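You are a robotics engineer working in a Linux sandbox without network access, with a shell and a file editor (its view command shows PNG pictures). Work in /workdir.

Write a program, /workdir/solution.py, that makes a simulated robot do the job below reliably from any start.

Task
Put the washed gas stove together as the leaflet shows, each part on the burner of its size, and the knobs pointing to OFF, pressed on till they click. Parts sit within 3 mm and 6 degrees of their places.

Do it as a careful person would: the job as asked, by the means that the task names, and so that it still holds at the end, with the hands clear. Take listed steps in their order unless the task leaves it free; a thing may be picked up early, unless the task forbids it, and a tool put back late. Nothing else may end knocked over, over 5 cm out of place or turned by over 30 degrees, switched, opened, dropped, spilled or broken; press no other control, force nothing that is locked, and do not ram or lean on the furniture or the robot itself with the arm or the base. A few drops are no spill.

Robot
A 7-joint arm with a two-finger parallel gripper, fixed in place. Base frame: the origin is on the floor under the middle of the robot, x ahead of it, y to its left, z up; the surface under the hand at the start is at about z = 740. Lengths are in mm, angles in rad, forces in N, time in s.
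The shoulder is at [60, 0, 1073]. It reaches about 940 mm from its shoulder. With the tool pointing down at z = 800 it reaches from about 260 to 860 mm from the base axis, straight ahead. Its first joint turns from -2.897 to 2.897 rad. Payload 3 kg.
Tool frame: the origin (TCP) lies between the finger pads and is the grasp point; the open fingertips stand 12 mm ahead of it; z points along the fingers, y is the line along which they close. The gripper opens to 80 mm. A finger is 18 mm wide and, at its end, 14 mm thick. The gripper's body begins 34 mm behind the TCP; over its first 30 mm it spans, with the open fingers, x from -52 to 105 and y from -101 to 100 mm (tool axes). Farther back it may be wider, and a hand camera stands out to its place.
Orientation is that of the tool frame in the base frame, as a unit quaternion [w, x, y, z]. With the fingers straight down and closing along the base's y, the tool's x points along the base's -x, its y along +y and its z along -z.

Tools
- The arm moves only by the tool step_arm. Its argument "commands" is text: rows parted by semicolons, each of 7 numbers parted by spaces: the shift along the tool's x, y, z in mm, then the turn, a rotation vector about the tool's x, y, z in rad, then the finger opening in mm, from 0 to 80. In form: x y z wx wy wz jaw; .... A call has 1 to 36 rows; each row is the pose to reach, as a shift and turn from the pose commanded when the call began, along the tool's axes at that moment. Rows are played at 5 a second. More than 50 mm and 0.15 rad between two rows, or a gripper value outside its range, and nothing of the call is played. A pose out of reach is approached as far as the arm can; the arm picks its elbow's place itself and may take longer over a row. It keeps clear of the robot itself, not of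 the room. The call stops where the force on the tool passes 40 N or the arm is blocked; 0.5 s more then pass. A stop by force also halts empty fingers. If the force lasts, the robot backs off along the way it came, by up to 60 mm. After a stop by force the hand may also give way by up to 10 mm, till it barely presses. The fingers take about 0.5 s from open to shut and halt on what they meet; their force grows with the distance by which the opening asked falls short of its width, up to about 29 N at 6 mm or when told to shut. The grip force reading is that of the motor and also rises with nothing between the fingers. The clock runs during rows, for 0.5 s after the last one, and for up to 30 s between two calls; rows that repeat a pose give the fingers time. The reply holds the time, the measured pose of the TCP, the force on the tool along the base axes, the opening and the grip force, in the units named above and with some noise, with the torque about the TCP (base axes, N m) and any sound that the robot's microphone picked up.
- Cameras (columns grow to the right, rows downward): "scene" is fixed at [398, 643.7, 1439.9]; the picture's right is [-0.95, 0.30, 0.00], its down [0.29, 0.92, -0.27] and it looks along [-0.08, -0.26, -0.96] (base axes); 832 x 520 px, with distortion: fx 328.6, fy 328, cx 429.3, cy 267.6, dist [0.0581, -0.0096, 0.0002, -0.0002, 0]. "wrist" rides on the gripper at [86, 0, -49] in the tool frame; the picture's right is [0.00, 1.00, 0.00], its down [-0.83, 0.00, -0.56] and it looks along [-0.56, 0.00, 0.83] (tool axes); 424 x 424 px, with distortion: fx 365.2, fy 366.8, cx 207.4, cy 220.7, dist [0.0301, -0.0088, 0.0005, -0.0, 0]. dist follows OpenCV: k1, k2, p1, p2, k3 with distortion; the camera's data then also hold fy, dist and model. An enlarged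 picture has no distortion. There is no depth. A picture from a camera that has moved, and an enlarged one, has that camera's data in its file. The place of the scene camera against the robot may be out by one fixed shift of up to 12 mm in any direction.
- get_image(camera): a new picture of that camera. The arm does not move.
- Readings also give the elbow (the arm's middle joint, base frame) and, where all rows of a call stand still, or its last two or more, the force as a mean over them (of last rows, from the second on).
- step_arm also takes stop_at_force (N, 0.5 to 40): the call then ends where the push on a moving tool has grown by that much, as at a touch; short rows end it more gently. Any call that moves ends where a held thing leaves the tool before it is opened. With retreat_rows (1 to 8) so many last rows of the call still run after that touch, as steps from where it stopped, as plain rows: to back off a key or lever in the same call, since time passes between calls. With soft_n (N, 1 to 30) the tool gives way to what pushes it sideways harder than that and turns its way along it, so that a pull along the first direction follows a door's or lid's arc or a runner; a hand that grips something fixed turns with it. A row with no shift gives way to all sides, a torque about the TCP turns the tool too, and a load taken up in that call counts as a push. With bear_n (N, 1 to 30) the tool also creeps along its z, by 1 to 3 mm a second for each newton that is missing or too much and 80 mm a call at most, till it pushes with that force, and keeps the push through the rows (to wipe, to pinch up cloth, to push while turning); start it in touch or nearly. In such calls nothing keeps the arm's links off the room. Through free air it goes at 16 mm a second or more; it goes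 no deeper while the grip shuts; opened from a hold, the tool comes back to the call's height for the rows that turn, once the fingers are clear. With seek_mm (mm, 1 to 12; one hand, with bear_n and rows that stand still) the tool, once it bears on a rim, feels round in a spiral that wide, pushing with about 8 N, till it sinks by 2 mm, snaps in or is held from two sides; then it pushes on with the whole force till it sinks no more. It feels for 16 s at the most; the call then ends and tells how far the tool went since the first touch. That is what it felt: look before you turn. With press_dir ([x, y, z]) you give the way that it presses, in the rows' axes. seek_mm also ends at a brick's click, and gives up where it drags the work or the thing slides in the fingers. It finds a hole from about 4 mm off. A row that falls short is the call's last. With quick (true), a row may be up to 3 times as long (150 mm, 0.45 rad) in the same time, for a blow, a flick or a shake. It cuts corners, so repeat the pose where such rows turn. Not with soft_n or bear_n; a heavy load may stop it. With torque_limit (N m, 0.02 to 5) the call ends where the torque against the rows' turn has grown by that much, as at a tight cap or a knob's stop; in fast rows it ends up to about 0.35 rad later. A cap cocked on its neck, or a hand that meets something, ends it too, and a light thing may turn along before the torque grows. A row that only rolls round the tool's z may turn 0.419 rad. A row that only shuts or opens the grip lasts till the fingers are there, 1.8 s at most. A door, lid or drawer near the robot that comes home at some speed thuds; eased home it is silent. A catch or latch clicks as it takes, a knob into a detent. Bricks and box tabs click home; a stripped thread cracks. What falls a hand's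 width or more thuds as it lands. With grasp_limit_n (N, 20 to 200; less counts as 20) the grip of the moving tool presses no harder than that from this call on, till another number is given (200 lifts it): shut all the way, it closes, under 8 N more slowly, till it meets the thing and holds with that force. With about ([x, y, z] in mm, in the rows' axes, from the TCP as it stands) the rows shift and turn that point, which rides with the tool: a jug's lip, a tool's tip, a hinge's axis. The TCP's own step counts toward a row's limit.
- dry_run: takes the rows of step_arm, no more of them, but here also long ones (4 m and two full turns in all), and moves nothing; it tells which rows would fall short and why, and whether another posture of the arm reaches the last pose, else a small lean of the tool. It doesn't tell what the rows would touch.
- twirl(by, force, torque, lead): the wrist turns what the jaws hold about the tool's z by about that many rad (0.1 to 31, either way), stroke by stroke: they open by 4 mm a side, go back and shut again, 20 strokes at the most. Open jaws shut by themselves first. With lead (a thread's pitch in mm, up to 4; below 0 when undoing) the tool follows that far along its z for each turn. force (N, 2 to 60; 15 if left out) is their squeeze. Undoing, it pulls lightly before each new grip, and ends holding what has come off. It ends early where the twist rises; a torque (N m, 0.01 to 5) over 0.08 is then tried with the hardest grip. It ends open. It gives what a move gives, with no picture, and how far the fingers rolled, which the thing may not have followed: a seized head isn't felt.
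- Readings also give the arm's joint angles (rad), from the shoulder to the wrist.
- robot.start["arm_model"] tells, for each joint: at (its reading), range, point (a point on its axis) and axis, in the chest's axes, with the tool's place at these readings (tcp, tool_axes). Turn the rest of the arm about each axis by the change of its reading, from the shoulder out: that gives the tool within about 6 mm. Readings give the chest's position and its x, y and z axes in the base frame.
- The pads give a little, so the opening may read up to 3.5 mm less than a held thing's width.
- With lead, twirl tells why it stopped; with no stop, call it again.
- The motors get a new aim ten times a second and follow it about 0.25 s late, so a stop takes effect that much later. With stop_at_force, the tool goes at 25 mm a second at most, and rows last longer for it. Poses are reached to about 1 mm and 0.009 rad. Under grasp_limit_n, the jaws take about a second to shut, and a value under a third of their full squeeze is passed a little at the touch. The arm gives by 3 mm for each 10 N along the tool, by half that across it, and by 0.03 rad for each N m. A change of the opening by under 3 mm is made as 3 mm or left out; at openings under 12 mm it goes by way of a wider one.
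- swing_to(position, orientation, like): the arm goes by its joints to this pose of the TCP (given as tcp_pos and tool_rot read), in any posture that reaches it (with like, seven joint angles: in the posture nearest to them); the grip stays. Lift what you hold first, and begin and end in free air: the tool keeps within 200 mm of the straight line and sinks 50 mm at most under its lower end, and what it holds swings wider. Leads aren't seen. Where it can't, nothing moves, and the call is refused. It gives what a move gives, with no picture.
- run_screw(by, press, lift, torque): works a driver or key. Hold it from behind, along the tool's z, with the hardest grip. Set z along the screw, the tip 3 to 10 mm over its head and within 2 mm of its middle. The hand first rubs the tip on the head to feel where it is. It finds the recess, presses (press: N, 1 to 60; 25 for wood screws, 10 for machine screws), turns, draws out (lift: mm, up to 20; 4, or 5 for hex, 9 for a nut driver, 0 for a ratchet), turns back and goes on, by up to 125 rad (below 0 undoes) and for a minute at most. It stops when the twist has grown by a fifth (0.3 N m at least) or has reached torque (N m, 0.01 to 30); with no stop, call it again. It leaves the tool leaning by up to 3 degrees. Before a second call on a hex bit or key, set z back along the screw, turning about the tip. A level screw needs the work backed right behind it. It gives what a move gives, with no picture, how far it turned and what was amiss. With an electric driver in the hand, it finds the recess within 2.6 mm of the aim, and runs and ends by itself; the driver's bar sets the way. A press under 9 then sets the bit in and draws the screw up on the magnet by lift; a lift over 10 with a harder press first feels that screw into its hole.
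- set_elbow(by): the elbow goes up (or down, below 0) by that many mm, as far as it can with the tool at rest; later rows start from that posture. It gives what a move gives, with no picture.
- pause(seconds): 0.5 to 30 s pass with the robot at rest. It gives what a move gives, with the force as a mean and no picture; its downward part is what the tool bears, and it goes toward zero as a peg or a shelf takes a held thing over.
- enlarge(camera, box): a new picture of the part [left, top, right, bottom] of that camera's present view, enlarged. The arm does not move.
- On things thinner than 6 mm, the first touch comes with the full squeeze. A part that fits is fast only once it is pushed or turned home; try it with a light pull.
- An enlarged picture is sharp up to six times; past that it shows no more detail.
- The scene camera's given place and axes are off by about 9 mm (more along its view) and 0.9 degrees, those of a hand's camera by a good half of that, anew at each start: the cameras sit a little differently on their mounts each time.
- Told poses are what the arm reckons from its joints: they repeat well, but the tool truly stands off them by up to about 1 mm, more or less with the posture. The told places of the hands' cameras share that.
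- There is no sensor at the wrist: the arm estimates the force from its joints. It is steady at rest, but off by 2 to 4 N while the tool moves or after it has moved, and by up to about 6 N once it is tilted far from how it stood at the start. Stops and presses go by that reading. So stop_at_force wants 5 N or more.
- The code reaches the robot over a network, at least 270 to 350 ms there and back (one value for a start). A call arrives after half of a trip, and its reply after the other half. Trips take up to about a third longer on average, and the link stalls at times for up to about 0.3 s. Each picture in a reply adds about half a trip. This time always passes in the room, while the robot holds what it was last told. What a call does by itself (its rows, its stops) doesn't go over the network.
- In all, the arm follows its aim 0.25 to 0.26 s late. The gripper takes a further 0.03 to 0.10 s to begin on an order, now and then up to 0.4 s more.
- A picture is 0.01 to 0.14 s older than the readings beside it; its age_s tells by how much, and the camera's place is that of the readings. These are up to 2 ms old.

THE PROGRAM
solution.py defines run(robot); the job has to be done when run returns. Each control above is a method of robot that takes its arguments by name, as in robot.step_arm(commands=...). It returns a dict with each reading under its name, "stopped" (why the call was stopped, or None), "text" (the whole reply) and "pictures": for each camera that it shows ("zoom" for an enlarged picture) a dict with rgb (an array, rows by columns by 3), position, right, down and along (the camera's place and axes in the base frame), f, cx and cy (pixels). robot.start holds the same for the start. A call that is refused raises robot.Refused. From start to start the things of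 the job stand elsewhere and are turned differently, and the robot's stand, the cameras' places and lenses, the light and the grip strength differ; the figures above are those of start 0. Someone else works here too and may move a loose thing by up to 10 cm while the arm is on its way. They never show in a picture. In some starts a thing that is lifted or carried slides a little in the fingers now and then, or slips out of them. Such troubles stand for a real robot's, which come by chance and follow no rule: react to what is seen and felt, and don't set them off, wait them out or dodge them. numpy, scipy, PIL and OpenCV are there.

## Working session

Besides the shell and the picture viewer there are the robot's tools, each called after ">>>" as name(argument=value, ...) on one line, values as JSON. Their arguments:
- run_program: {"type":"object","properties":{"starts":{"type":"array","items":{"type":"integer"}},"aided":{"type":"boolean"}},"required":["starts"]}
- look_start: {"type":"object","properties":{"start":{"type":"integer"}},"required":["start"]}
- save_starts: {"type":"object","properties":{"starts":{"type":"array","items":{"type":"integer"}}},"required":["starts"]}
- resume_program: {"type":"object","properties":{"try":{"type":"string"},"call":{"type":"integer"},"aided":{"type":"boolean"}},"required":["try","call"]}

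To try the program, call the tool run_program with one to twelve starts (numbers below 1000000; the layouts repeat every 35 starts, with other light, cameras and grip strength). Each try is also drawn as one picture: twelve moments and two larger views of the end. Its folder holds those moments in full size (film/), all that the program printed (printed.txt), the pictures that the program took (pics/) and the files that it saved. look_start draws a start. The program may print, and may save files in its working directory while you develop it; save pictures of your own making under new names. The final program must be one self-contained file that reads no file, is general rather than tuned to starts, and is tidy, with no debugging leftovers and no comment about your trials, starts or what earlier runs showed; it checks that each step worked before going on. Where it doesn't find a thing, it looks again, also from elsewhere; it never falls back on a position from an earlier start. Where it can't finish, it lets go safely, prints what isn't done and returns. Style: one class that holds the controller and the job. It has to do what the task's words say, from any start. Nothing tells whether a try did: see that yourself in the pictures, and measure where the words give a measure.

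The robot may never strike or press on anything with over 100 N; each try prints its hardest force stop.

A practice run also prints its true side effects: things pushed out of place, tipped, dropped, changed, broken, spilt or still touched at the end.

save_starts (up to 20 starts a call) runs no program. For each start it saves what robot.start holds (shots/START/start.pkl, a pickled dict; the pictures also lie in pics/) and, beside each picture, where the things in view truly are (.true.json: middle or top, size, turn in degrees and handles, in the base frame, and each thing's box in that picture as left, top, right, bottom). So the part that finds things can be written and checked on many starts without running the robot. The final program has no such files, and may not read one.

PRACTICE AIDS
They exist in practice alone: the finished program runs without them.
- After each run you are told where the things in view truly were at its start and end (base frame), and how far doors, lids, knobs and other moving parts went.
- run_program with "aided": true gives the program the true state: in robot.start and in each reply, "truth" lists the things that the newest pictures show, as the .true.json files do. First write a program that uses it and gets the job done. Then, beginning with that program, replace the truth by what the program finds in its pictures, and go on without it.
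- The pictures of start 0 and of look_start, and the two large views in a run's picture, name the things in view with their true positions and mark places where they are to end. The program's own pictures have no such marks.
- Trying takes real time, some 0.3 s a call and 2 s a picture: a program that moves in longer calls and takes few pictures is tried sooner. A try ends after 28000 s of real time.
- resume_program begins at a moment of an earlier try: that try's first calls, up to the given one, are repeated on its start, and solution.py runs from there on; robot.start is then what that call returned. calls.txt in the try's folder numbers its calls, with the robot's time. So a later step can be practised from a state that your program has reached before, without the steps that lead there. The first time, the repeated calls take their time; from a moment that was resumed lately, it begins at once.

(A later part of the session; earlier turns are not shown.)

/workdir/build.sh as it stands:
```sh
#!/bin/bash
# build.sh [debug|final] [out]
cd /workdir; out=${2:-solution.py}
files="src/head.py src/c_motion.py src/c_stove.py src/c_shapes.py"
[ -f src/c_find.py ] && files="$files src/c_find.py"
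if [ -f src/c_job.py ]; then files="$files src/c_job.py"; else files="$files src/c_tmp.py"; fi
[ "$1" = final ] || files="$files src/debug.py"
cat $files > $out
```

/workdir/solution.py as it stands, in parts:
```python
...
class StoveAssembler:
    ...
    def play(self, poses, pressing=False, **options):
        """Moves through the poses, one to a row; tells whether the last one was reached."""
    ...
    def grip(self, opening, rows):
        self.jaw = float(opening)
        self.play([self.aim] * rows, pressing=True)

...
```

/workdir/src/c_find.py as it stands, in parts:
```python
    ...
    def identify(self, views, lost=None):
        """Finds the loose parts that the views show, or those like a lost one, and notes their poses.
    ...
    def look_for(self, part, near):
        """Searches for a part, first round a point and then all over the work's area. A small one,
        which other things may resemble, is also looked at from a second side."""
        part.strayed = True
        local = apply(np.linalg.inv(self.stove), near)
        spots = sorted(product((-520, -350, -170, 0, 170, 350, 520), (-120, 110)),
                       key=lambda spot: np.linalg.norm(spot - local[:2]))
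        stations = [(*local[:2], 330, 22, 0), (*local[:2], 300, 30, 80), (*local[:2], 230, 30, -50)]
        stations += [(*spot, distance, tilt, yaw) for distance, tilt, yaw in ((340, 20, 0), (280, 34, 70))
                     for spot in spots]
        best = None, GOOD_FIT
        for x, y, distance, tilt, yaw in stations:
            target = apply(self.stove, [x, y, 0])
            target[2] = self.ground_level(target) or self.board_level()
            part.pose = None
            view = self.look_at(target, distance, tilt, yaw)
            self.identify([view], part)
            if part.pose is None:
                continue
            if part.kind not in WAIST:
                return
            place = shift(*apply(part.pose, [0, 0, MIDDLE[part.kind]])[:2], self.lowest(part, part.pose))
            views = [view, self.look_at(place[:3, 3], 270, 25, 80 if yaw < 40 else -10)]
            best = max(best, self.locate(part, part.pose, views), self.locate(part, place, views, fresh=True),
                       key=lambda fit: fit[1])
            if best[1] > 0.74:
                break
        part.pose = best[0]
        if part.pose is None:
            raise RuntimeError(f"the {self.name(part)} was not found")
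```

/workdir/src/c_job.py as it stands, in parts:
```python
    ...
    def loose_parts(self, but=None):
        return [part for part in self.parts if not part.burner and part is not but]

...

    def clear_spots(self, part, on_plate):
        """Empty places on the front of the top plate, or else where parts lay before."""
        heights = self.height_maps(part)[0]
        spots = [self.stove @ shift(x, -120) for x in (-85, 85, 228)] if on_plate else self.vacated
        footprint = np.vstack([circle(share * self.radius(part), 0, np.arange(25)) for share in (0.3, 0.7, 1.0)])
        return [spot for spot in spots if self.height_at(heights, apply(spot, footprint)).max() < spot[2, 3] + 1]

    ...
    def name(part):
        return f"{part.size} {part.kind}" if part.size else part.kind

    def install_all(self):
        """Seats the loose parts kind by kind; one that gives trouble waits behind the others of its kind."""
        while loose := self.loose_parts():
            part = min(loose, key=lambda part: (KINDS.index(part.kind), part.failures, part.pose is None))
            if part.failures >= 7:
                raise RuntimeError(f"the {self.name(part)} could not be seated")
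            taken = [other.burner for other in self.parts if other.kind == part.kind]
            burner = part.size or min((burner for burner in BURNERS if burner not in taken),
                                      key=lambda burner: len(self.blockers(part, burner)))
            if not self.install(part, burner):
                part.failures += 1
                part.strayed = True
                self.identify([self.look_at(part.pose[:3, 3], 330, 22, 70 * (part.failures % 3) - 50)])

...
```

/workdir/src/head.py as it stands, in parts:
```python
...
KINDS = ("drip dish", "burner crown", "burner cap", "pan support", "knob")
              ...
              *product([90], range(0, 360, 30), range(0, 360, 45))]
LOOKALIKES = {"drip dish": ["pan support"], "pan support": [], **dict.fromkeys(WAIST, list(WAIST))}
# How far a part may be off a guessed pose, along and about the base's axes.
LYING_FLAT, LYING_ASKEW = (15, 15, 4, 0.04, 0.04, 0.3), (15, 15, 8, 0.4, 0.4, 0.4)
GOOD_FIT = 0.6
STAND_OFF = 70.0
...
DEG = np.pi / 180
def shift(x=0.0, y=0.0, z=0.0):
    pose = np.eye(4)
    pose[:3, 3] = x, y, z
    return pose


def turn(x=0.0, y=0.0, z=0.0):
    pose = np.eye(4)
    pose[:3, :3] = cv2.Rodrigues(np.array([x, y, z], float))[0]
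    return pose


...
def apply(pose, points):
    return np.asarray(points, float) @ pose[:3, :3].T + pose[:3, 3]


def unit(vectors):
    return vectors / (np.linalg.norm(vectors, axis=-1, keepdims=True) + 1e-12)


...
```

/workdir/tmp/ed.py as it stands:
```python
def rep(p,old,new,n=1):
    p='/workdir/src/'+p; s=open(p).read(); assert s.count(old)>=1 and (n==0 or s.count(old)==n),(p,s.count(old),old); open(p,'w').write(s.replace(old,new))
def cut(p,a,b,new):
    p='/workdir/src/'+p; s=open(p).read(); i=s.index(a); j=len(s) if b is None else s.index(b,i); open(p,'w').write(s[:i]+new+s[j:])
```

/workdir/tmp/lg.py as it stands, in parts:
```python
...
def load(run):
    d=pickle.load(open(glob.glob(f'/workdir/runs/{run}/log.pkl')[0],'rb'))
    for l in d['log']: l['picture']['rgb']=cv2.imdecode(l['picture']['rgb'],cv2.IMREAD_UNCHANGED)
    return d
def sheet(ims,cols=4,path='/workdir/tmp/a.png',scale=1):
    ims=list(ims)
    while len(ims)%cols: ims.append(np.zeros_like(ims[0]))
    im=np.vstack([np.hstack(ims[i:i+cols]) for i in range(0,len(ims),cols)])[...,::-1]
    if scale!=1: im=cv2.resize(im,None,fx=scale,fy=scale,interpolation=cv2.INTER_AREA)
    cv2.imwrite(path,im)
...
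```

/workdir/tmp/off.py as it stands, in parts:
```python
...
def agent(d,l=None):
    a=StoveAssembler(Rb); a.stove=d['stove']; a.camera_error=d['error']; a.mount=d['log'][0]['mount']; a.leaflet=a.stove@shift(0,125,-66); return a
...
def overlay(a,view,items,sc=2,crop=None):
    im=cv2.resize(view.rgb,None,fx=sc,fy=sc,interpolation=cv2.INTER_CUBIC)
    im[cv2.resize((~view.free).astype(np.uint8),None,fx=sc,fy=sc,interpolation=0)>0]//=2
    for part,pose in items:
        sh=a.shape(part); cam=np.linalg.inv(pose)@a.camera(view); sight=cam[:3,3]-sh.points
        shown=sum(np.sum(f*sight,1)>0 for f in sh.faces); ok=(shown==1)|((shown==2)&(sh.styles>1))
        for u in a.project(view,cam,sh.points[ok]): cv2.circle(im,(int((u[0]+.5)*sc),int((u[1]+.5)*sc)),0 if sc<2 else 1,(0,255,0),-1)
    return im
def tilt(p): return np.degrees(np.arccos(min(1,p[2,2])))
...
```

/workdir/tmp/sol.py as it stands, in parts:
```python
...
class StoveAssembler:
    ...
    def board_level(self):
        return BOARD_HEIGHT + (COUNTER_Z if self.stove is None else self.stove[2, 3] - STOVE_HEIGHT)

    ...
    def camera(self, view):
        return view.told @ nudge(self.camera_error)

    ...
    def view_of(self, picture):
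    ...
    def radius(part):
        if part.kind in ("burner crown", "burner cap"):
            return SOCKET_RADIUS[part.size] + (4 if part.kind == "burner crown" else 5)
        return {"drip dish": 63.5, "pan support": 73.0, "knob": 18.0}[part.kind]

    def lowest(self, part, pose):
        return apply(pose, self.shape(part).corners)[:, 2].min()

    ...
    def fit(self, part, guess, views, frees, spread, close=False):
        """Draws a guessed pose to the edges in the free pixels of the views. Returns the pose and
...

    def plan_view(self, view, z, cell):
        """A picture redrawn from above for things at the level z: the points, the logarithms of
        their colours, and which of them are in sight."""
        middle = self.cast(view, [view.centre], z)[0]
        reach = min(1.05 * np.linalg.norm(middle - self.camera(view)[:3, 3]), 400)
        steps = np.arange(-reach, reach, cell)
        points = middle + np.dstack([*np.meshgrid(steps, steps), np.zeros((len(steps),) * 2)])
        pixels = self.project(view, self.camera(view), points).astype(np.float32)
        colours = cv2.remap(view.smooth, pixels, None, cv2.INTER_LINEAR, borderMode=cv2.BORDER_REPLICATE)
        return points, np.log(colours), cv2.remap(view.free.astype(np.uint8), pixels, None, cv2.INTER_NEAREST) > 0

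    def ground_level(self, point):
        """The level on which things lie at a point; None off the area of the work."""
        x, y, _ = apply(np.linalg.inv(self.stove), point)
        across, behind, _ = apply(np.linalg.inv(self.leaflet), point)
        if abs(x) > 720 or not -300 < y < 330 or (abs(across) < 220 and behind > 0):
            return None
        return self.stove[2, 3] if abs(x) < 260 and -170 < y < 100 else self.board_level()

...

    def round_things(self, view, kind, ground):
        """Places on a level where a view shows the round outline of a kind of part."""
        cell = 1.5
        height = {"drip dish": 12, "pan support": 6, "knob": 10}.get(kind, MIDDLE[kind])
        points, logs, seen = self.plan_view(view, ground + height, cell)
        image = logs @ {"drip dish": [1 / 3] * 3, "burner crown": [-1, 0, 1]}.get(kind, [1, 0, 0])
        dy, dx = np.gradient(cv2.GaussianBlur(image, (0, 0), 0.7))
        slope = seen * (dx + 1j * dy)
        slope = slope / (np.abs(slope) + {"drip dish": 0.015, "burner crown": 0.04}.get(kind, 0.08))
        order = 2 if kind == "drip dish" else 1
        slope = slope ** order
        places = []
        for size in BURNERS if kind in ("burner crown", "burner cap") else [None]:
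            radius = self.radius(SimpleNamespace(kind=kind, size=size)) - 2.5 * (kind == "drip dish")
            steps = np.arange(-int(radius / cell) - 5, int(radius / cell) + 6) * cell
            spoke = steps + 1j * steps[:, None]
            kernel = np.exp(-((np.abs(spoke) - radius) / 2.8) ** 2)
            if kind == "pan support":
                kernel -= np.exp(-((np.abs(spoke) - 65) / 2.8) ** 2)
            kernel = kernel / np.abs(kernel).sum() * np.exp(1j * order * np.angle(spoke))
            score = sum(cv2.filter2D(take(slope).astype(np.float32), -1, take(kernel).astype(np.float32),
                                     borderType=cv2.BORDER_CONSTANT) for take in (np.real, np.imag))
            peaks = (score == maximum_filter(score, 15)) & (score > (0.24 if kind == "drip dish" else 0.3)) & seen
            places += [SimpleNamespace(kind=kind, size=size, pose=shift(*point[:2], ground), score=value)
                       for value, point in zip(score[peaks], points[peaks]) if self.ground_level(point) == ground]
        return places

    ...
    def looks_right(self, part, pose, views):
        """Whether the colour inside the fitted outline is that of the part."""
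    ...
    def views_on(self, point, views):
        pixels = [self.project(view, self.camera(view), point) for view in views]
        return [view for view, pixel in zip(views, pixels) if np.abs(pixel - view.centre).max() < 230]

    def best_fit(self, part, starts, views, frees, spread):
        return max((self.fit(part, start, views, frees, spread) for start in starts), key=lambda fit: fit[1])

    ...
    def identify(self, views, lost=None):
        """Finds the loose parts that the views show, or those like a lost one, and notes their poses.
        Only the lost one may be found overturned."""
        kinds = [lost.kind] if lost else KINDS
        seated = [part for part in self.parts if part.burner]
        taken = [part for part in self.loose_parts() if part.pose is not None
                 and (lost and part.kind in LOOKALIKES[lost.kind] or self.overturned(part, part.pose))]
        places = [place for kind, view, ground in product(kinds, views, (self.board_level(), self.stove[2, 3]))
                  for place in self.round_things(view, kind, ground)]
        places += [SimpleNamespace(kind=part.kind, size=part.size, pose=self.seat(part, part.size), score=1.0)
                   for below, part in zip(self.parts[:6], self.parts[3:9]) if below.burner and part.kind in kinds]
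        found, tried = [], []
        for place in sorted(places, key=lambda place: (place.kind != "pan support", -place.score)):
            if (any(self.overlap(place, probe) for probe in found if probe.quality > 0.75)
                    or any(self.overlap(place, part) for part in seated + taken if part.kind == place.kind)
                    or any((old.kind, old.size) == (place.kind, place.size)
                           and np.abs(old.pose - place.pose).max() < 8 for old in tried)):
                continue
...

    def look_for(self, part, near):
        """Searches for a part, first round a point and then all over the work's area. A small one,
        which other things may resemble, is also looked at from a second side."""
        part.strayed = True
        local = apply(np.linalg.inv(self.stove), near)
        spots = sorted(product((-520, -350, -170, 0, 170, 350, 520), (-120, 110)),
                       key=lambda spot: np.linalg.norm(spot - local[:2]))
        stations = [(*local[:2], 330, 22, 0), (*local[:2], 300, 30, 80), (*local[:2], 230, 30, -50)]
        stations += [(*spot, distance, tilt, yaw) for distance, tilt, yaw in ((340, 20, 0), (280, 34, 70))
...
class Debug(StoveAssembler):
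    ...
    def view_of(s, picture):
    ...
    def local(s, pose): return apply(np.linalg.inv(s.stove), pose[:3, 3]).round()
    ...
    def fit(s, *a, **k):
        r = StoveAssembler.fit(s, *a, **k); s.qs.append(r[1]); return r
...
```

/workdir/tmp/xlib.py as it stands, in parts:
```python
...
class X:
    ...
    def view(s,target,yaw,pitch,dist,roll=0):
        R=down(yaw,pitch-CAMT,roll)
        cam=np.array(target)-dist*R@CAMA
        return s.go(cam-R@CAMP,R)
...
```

View /workdir/tmp/a.png

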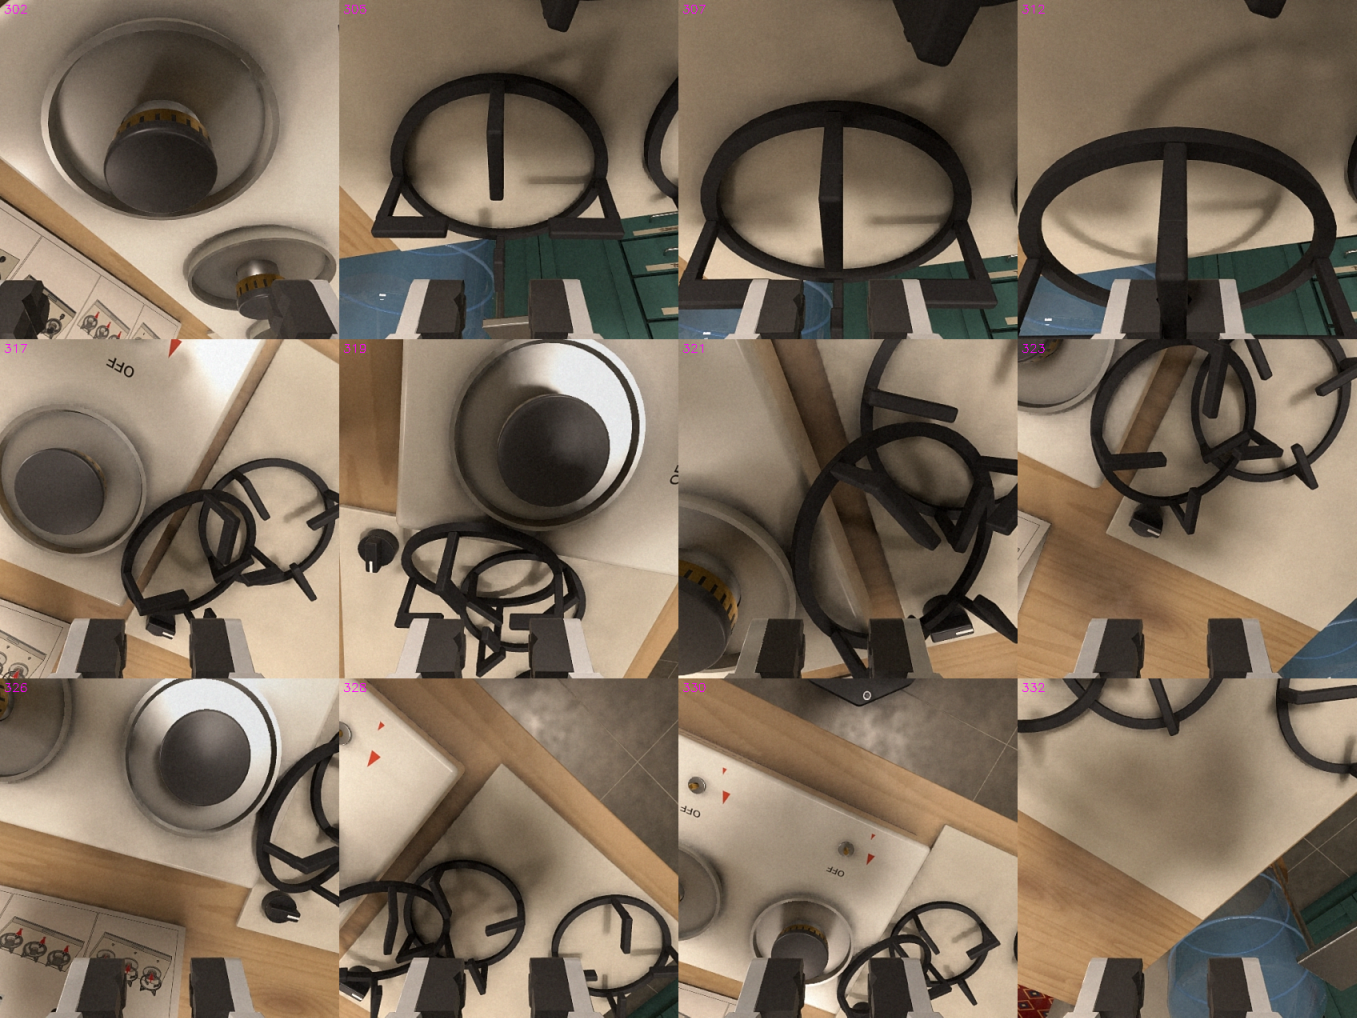

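```bash
cd /workdir && ./build.sh debug && cat tmp/off.py && cat src/exp4.py | head -70 && cat tmp/ed.py
```

```text
import sys,time; sys.path.insert(0,'/workdir/tmp')
from lg import *
from sol import *
import sol
KIND={'drip dish':'drip dish','burner crown':'burner crown','burner cap':'burner cap','pan support':'pan support','stove knob':'knob'}
HALF={'drip dish':6,'burner crown':10,'burner cap':7.5,'pan support':27,'knob':13.5}
class Rb: start=pickle.load(open('/workdir/shots/0/start.pkl','rb'))
def agent(d,l=None):
    a=StoveAssembler(Rb); a.stove=d['stove']; a.camera_error=d['error']; a.mount=d['log'][0]['mount']; a.leaflet=a.stove@shift(0,125,-66); return a
def mkview(a,l):
    a.width=l['width']; return a.view_of(l['picture'])
def tparts(truth):
    out=[]
    for t in truth:
        for k,v in KIND.items():
            if t['name'].endswith(k):
                size=t['name'].split()[0] if t['name']!=k else None
                pose=shift(*t['centre'])@turn(z=t['yaw']*DEG)@shift(z=-HALF[v])
                out.append(SimpleNamespace(kind=v,size=size,pose=pose,tilt=t['tilt'],t=t))
    return out
def alltruth(start):
    import json; return json.load(open(f'/workdir/shots/{start%35}/pics/000_scene.true.json'))['things']
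def overlay(a,view,items,sc=2,crop=None):
    im=cv2.resize(view.rgb,None,fx=sc,fy=sc,interpolation=cv2.INTER_CUBIC)
    im[cv2.resize((~view.free).astype(np.uint8),None,fx=sc,fy=sc,interpolation=0)>0]//=2
    for part,pose in items:
        sh=a.shape(part); cam=np.linalg.inv(pose)@a.camera(view); sight=cam[:3,3]-sh.points
        shown=sum(np.sum(f*sight,1)>0 for f in sh.faces); ok=(shown==1)|((shown==2)&(sh.styles>1))
        for u in a.project(view,cam,sh.points[ok]): cv2.circle(im,(int((u[0]+.5)*sc),int((u[1]+.5)*sc)),0 if sc<2 else 1,(0,255,0),-1)
    return im
def tilt(p): return np.degrees(np.arccos(min(1,p[2,2])))
def yawof(p): return np.degrees(np.arctan2(p[1,0]-p[0,1],p[0,0]+p[1,1]))

class Debug(Debug):
    """drops knobs at odd leans, then lets the job recover"""
    def turn_up(s, part):
        was = s.overturned(part, part.pose)
        if was: print('TURN UP', s.name(part), 'call', s.robot.calls)
        ok = super().turn_up(part)
        if was: s.events.append(f'turned {s.name(part)} {ok}')
        return ok
    def drop(s, part, tilt, height):
        print('DROP', s.name(part), tilt, height)
        goals = [s.stove @ shift(x, -80, height) @ turn(z=a * DEG) @ turn(x=tilt * DEG) @ turn(z=b * DEG) for x in (-85, 85) for a in (0, 90, 180, 270) for b in range(0, 360, 30)]
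        goal = s.take(part, goals)
        if goal is not None and s.carry(goal):
            s.let_go(); s.look_for(part, goal[:3, 3])
            c = apply(part.pose, [0, 0, 13]); T = min((t for t in s.robot.truth if t['name'].endswith(s.name(part))), key=lambda t: np.linalg.norm(c - t['centre']))
            s.events.append(f'DROPPED {s.name(part)} {np.degrees(np.arccos(part.pose[2, 2])):.0f}/{T["tilt"]} e{np.linalg.norm(c - T["centre"]):.0f}')
        s.put_back()
    spoilt = ()
    def install(s, part, burner):
        n = int(s.robot.start['pictures']['wrist']['rgb'].sum()); rng = np.random.default_rng(n + len(s.spoilt))
        if part.kind in WAIST and part.kind not in s.spoilt and part.pose is not None and burner == list(BURNERS)[(n + KINDS.index(part.kind)) % 3]:
            s.spoilt += (part.kind,)
            if part.kind != 'knob' or s.set_aside(part): s.drop(part, rng.choice([30, 45, 60]), rng.choice([90, 110]))
        return super().install(part, burner)
def rep(p,old,new,n=1):
    p='/workdir/src/'+p; s=open(p).read(); assert s.count(old)>=1 and (n==0 or s.count(old)==n),(p,s.count(old),old); open(p,'w').write(s.replace(old,new))
def cut(p,a,b,new):
    p='/workdir/src/'+p; s=open(p).read(); i=s.index(a); j=len(s) if b is None else s.index(b,i); open(p,'w').write(s[:i]+new+s[j:])
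```

>>> run_program(starts=[159], aided=true)

```text
start 159: the program ran to its end; ended at 949 s after 351 calls; force stops 0; side effects: none; picture: runs/043_start159/film.png
truly, at the start (base frame, mm): gas stove middle [417.0, 389.0, 782.0], turned -45.0 degrees; large drip dish middle [839.0, 52.0, 754.0], turned -45.0 degrees; large burner crown middle [223.0, 760.0, 758.0], turned -45.0 degrees; large burner cap middle [706.0, 100.0, 755.0], turned 144.0 degrees; pan support middle [-21.0, 700.0, 775.0], turned -45.0 degrees; small drip dish middle [689.0, -84.0, 754.0], turned 134.0 degrees; small burner crown middle [12.0, 540.0, 754.0], turned -69.0 degrees; small burner cap middle [721.0, 226.0, 755.0], turned -45.0 degrees; pan support middle [155.0, 643.0, 775.0], turned -30.0 degrees; medium drip dish middle [573.0, 33.0, 754.0], turned 1.0 degrees; medium burner crown middle [93.0, 525.0, 758.0], turned -45.0 degrees; medium burner cap middle [658.0, 177.0, 755.0], turned -45.0 degrees; pan support middle [99.0, 820.0, 775.0], turned -15.0 degrees; stove knob middle [303.0, 723.0, 761.0], turned 47.0 degrees; stove knob middle [776.0, 281.0, 761.0], turned -158.0 degrees; stove knob middle [690.0, 372.0, 753.0], turned -128.0 degrees
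truly, at the end (base frame, mm): gas stove middle [417.0, 389.0, 782.0], turned -45.0 degrees; large drip dish middle [315.0, 527.0, 812.0], turned -93.0 degrees; large burner crown middle [315.0, 527.0, 826.0], turned -103.0 degrees; large burner cap middle [315.0, 528.0, 837.0], turned 144.0 degrees; pan support middle [436.0, 407.0, 833.0], turned -135.0 degrees; small drip dish middle [436.0, 408.0, 812.0], turned 45.0 degrees; small burner crown middle [435.0, 407.0, 826.0], turned -123.0 degrees; small burner cap middle [435.0, 407.0, 837.0], turned -90.0 degrees; pan support middle [556.0, 287.0, 833.0], turned -135.0 degrees; medium drip dish middle [556.0, 288.0, 812.0], turned -48.0 degrees; medium burner crown middle [556.0, 287.0, 826.0], turned -150.0 degrees; medium burner cap middle [556.0, 288.0, 837.0], turned -58.0 degrees; pan support middle [314.0, 528.0, 833.0], turned 45.0 degrees; stove knob middle [344.0, 315.0, 823.0], turned -45.0 degrees; stove knob middle [223.0, 436.0, 823.0], turned -45.0 degrees; stove knob middle [464.0, 195.0, 823.0], turned -45.0 degrees
 The stove is put together. lookfor medium cap, FAIL medium cap, aside x1
calls 351 pics 116 sim 949.1 cpu 66
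```

```bash
cd /workdir && cat > tmp/e1.py <<'EOF'
from ed import *
rep('head.py','''LOOKALIKES =''','''LEANS = [(0, 0), *((tilt, towards) for tilt in (15, 30, 45) for towards in range(0, 360, 900 // tilt))]
LOOKALIKES =''')
rep('c_find.py','''    def plan_view(self, view, z, cell):
        """A picture redrawn from above for things at the level z: the points, the logarithms of
        their colours, and which of them are in sight."""''','''    def plan_view(self, view, z, cell, lean=np.eye(4)):
        """A picture redrawn for things on a plane that has the level z in the middle of the view:
        the points, the logarithms of their colours, and which of them are in sight."""''')
rep('c_find.py','''        points = middle + np.dstack([*np.meshgrid(steps, steps), np.zeros((len(steps),) * 2)])
''','''        points = middle + apply(lean, np.dstack([*np.meshgrid(steps, steps), np.zeros((len(steps),) * 2)]))
''')
rep('c_find.py','''    def round_things(self, view, kind, ground):
        """Places on a level where a view shows the round outline of a kind of part."""
        cell = 1.5
''','''    def round_things(self, view, kind, ground, lean=np.eye(4), cell=1.5):
        """Places on a plane where a view shows the round outline of a kind of part."""
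''')
rep('c_find.py','''self.plan_view(view, ground + height, cell)''','''self.plan_view(view, ground + height, cell, lean)''')
rep('c_find.py','''            places += [SimpleNamespace(kind=kind, size=size, pose=shift(*point[:2], ground), score=value)
                       for value, point in zip(score[peaks], points[peaks]) if self.ground_level(point) == ground]
''','''            places += [SimpleNamespace(kind=kind, size=size, pose=shift(*point) @ lean @ shift(z=-height), score=value)
                       for value, point in zip(score[peaks], points[peaks])]
''')
rep('c_find.py','''                  for place in self.round_things(view, kind, ground)]
''','''                  for place in self.round_things(view, kind, ground) if self.ground_level(place.pose[:3, 3]) == ground]
''')
rep('c_find.py','''    def look_for(self, part, near):''','''    def find_leaning(self, part, view, views):
        """Searches a view for a part that leans on something or lies on top of it, and fits it to all
        the views. Returns the pose and how well it fits."""
        def strange(pose):
            rays = unit(np.array([pose[:3, 3], *known]) - self.camera(view)[:3, 3])
            aside = np.linalg.norm(np.cross(rays[1:], pose[:3, 3] - self.camera(view)[:3, 3]), axis=1)
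            return (np.all(aside > 0.3 * self.radius(part)) and self.ground_level(pose[:3, 3]) is not None
                    and -20 < self.lowest(part, pose) - self.board_level() < 130)

        known = [other.pose[:3, 3] for other in self.parts if other is not part and other.pose is not None
                 and 0.7 < self.radius(other) / self.radius(part) < 1.4]
        places = [place for (tilt, towards), level in product(LEANS, range(-40, 161, 20))
                  for place in self.round_things(view, part.kind, self.board_level() + level,
                                                 turn(z=towards * DEG) @ turn(y=tilt * DEG), 2.5)
                  if place.size in (None, part.size) and strange(place.pose)]
        yaws = {"knob": range(0, 360, 30), "pan support": range(0, 90, 10)}.get(part.kind, [0])
        best = None, 0.0
        for place in sorted(places, key=lambda place: -place.score)[:12]:
            pose, quality = self.best_fit(part, [place.pose @ turn(z=yaw * DEG) for yaw in yaws], [view], [view.free],
                                          LEANING)
            seeing = self.views_on(pose[:3, 3], views)
            for _ in range(2):
                pose, quality = self.fit(part, pose, seeing, [view.free for view in seeing], LEANING)
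            if quality > best[1] and strange(pose) and self.looks_right(part, pose, seeing):
                best = pose, quality
        return best

    def look_for(self, part, near):''')
rep('head.py','''GOOD_FIT =''','''LEANING = (20, 20, 20, 0.4, 0.4, 0.4)
GOOD_FIT =''')
EOF
cd tmp && python e1.py && ../build.sh debug tmp/sol.py && cat > t70.py <<'EOF'
from off import *
import json
d=load('043_start159'); a=agent(d); l=[l for l in d['log'] if sum(bool(p['burner']) for p in l['parts'])>=9][0]
a.parts=[SimpleNamespace(**p) for p in l['parts']]; a.leaflet=l['leaflet']
sup=[p for p in a.parts if p.kind=='pan support']; part=min(sup,key=lambda p:np.linalg.norm(p.pose[:2,3]-[99,820])); part.pose=None; part.strayed=True
fs=sorted(glob.glob('/workdir/runs/042_start159/pics/*wrist.png'))[-31:]
views=[]
for f in fs:
    p=json.load(open(f[:-3]+'json')); p['rgb']=cv2.imread(f)[...,::-1].copy(); a.width=20; views.append(a.view_of(p))
ims=[]
for i in range(8):
    t=time.time(); pose,q=a.find_leaning(part,views[i],views[:17])
    print(i,round(q,2),None if pose is None else (apply(pose,[0,0,27]).round(1),round(tilt(pose),1)),round(time.time()-t,1),flush=True)
    ims.append(overlay(a,views[i],[(part,pose)] if pose is not None else [],1))
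sheet(ims,4,scale=0.8)
EOF
export OMP_NUM_THREADS=1; python t70.py
```

```text
0 0.78 (array([231.5, 642.9, 812.5]), np.float64(25.9)) 7.8
1 0.0 None 5.1
2 0.78 (array([231.5, 642.9, 812.5]), np.float64(25.9)) 3.0
3 0.78 (array([231.5, 642.9, 812.5]), np.float64(25.9)) 8.2
4 0.0 None 8.7
5 0.0 None 6.6
6 0.0 None 10.4
7 0.0 None 6.1
```

View /workdir/tmp/a.png

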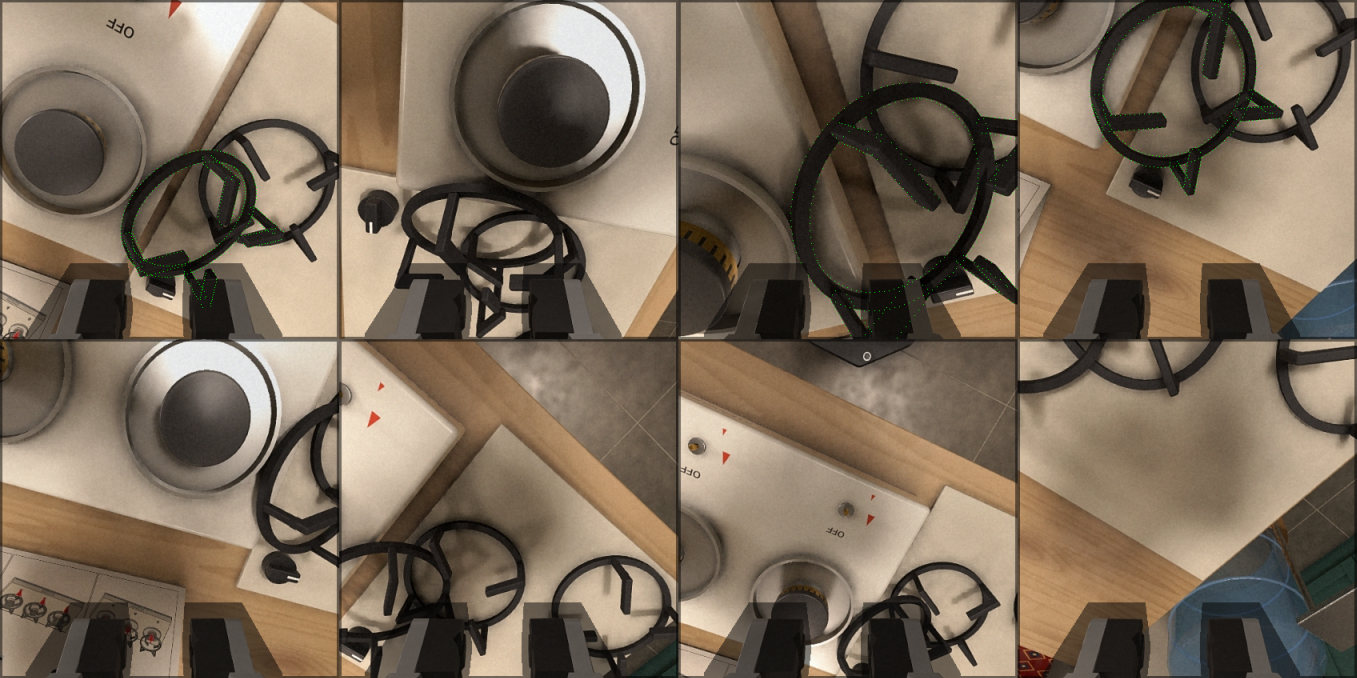

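```bash
cd /workdir && cat > tmp/e2.py <<'EOF'
from ed import *
cut('c_find.py','    def find_leaning(','    def look_for(','''    def find_leaning(self, part, view, views):
        """Searches a view for a part that leans on something or lies on top of it. Returns the pose
        that best fits all the views, and how well it does."""
        camera = self.camera(view)[:3, 3]
        others = [other.pose[:3, 3] for other in self.parts if other is not part and other.pose is not None
                  and 0.7 < self.radius(other) / self.radius(part) < 1.4]

        def possible(pose):
            sight = unit(pose[:3, 3] - camera)
            return (self.ground_level(pose[:3, 3]) and -20 < self.lowest(part, pose) - self.board_level() < 130
                    and all(np.linalg.norm(np.cross(sight, other - camera)) > 0.3 * self.radius(part)
                            for other in others))

        places = [place for (tilt, towards), height in product(LEANS, range(-40, 161, 20))
                  for place in self.round_things(view, part.kind, self.board_level() + height,
                                                 turn(z=towards * DEG) @ turn(y=tilt * DEG), 2.5)
                  if place.size in (None, part.size) and possible(place.pose)]
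        best = None, 0.0
        for place in sorted(places, key=lambda place: -place.score)[:12]:
            starts = [place.pose @ turn(z=yaw * DEG) for yaw in YAWS.get(part.kind, [0])]
            pose, quality = self.best_fit(part, starts, [view], [view.free], LEANING)
            seeing = self.views_on(pose[:3, 3], views)
            for _ in range(2):
                pose, quality = self.fit(part, pose, seeing, [other.free for other in seeing], LEANING)
            if quality > best[1] and len(seeing) > 1 and possible(pose) and self.looks_right(part, pose, seeing):
                best = pose, quality
        return best

''')
rep('head.py','LEANS = [','''YAWS = {"knob": range(0, 360, 30), "pan support": range(0, 90, 10)}
LEANS = [''')
rep('c_find.py','''        yaws = {"knob": range(0, 360, 30), "pan support": range(0, 90, 10)}.get(part.kind, [0])
''','''        yaws = YAWS.get(part.kind, [0])
''')
rep('c_find.py','''        which other things may resemble, is also looked at from a second side."""''','''        which other things may resemble, is also looked at from a second side. If it lies flat nowhere,
        the pictures are searched for it at a slant."""''')
rep('c_find.py','''        best = None, GOOD_FIT
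        for x, y, distance, tilt, yaw in stations:''','''        best, taken = (None, GOOD_FIT), []
        for x, y, distance, tilt, yaw in stations:''')
rep('c_find.py','''            self.identify([view], part)
''','''            taken.append(view)
            self.identify([view], part)
''')
rep('c_find.py','''                break
        part.pose = best[0]
''','''                break
        for view in taken:
            if best[1] <= 0.7:
                best = max(best, self.find_leaning(part, view, taken), key=lambda fit: fit[1])
        part.pose = best[0]
''')
rep('c_job.py','''    def clear_spots(''','''    def is_covered(self, part):
        return part.pose is not None and any(
            other.pose is not None and other.pose[2, 3] > part.pose[2, 3] + 6
            and np.linalg.norm((other.pose - part.pose)[:2, 3]) < self.radius(part) + self.radius(other) - 4
            for other in self.loose_parts(part))

    def clear_spots(''')
rep('c_job.py','''        """Seats the loose parts kind by kind; one that gives trouble waits behind the others of its kind."""''',
'''        """Seats the loose parts kind by kind. One that lies under another, or gives trouble, waits
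        behind the others of its kind."""''')
rep('c_job.py','''            part = min(loose, key=lambda part: (KINDS.index(part.kind), part.failures, part.pose is None))
''','''            part = min(loose, key=lambda part: (KINDS.index(part.kind), self.is_covered(part), part.failures,
                                                part.pose is None))
''')
EOF
cd tmp && python e2.py && cd .. && cat > src/exp6.py <<'EOF'

class Debug(Debug):
    """lets go of wide parts over the stove's edge in mid-carry, then lets the job recover"""
    spoilt = (); armed = False; DROPS = ('drip dish', 'pan support')
    def find_leaning(s, part, view, views):
        r = super().find_leaning(part, view, views)
        print('  leaning pic', view.index, round(r[1], 2), '' if r[0] is None else (s.local(r[0]), round(np.degrees(np.arccos(min(1, r[0][2, 2]))))))
        if r[1] > 0.6: s.events.append(f'LEAN {s.name(part)} {np.degrees(np.arccos(min(1, r[0][2, 2]))):.0f} q{r[1]:.2f}')
        return r
    def route(s, start, goal, cloud, ground):
        poses = super().route(start, goal, cloud, ground)
        if s.armed and s.held and s.held.kind not in s.spoilt:
            xs = np.array([abs(s.local(p @ s.held.in_hand)[0]) for p in poses])
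            if xs.max() > 330 and xs.min() < 250:
                want = 262 + s.rng.uniform(0, 45) if s.radius(s.held) > 50 else s.rng.uniform(240, xs.max())
                i = int(np.abs(xs - want).argmin()); s.spoilt += (s.held.kind,)
                s.play(poses[:i + 1] + [poses[i]])
                at = s.local(s.tool @ s.held.in_hand); print('DROP', s.name(s.held), at); s.events.append(f'DROP {s.name(s.held)}')
                s.grip(s.hold.grip.opening + 8 if s.hold.grip.opening < 70 else 80, 4); s.play([shift(z=25) @ s.aim] * 2); s.grip(0, 3)
                return [shift(z=25) @ p for p in poses[i + 1:-1]] + [poses[-1]]
        return poses
    def install(s, part, burner):
        n = int(s.robot.start['pictures']['wrist']['rgb'].sum()); s.rng = np.random.default_rng(n + len(s.spoilt))
        done = sum(bool(p.burner) for p in s.parts if p.kind == part.kind)
        s.armed = part.kind in s.DROPS and done >= (n + KINDS.index(part.kind)) % 2
        return super().install(part, burner)
EOF
./build.sh debug && cat src/exp6.py >> solution.py && python -c "import solution; print('ok')" && ./build.sh final tmp/f.py && awk 'length>120' tmp/f.py
```

```text
ok
```

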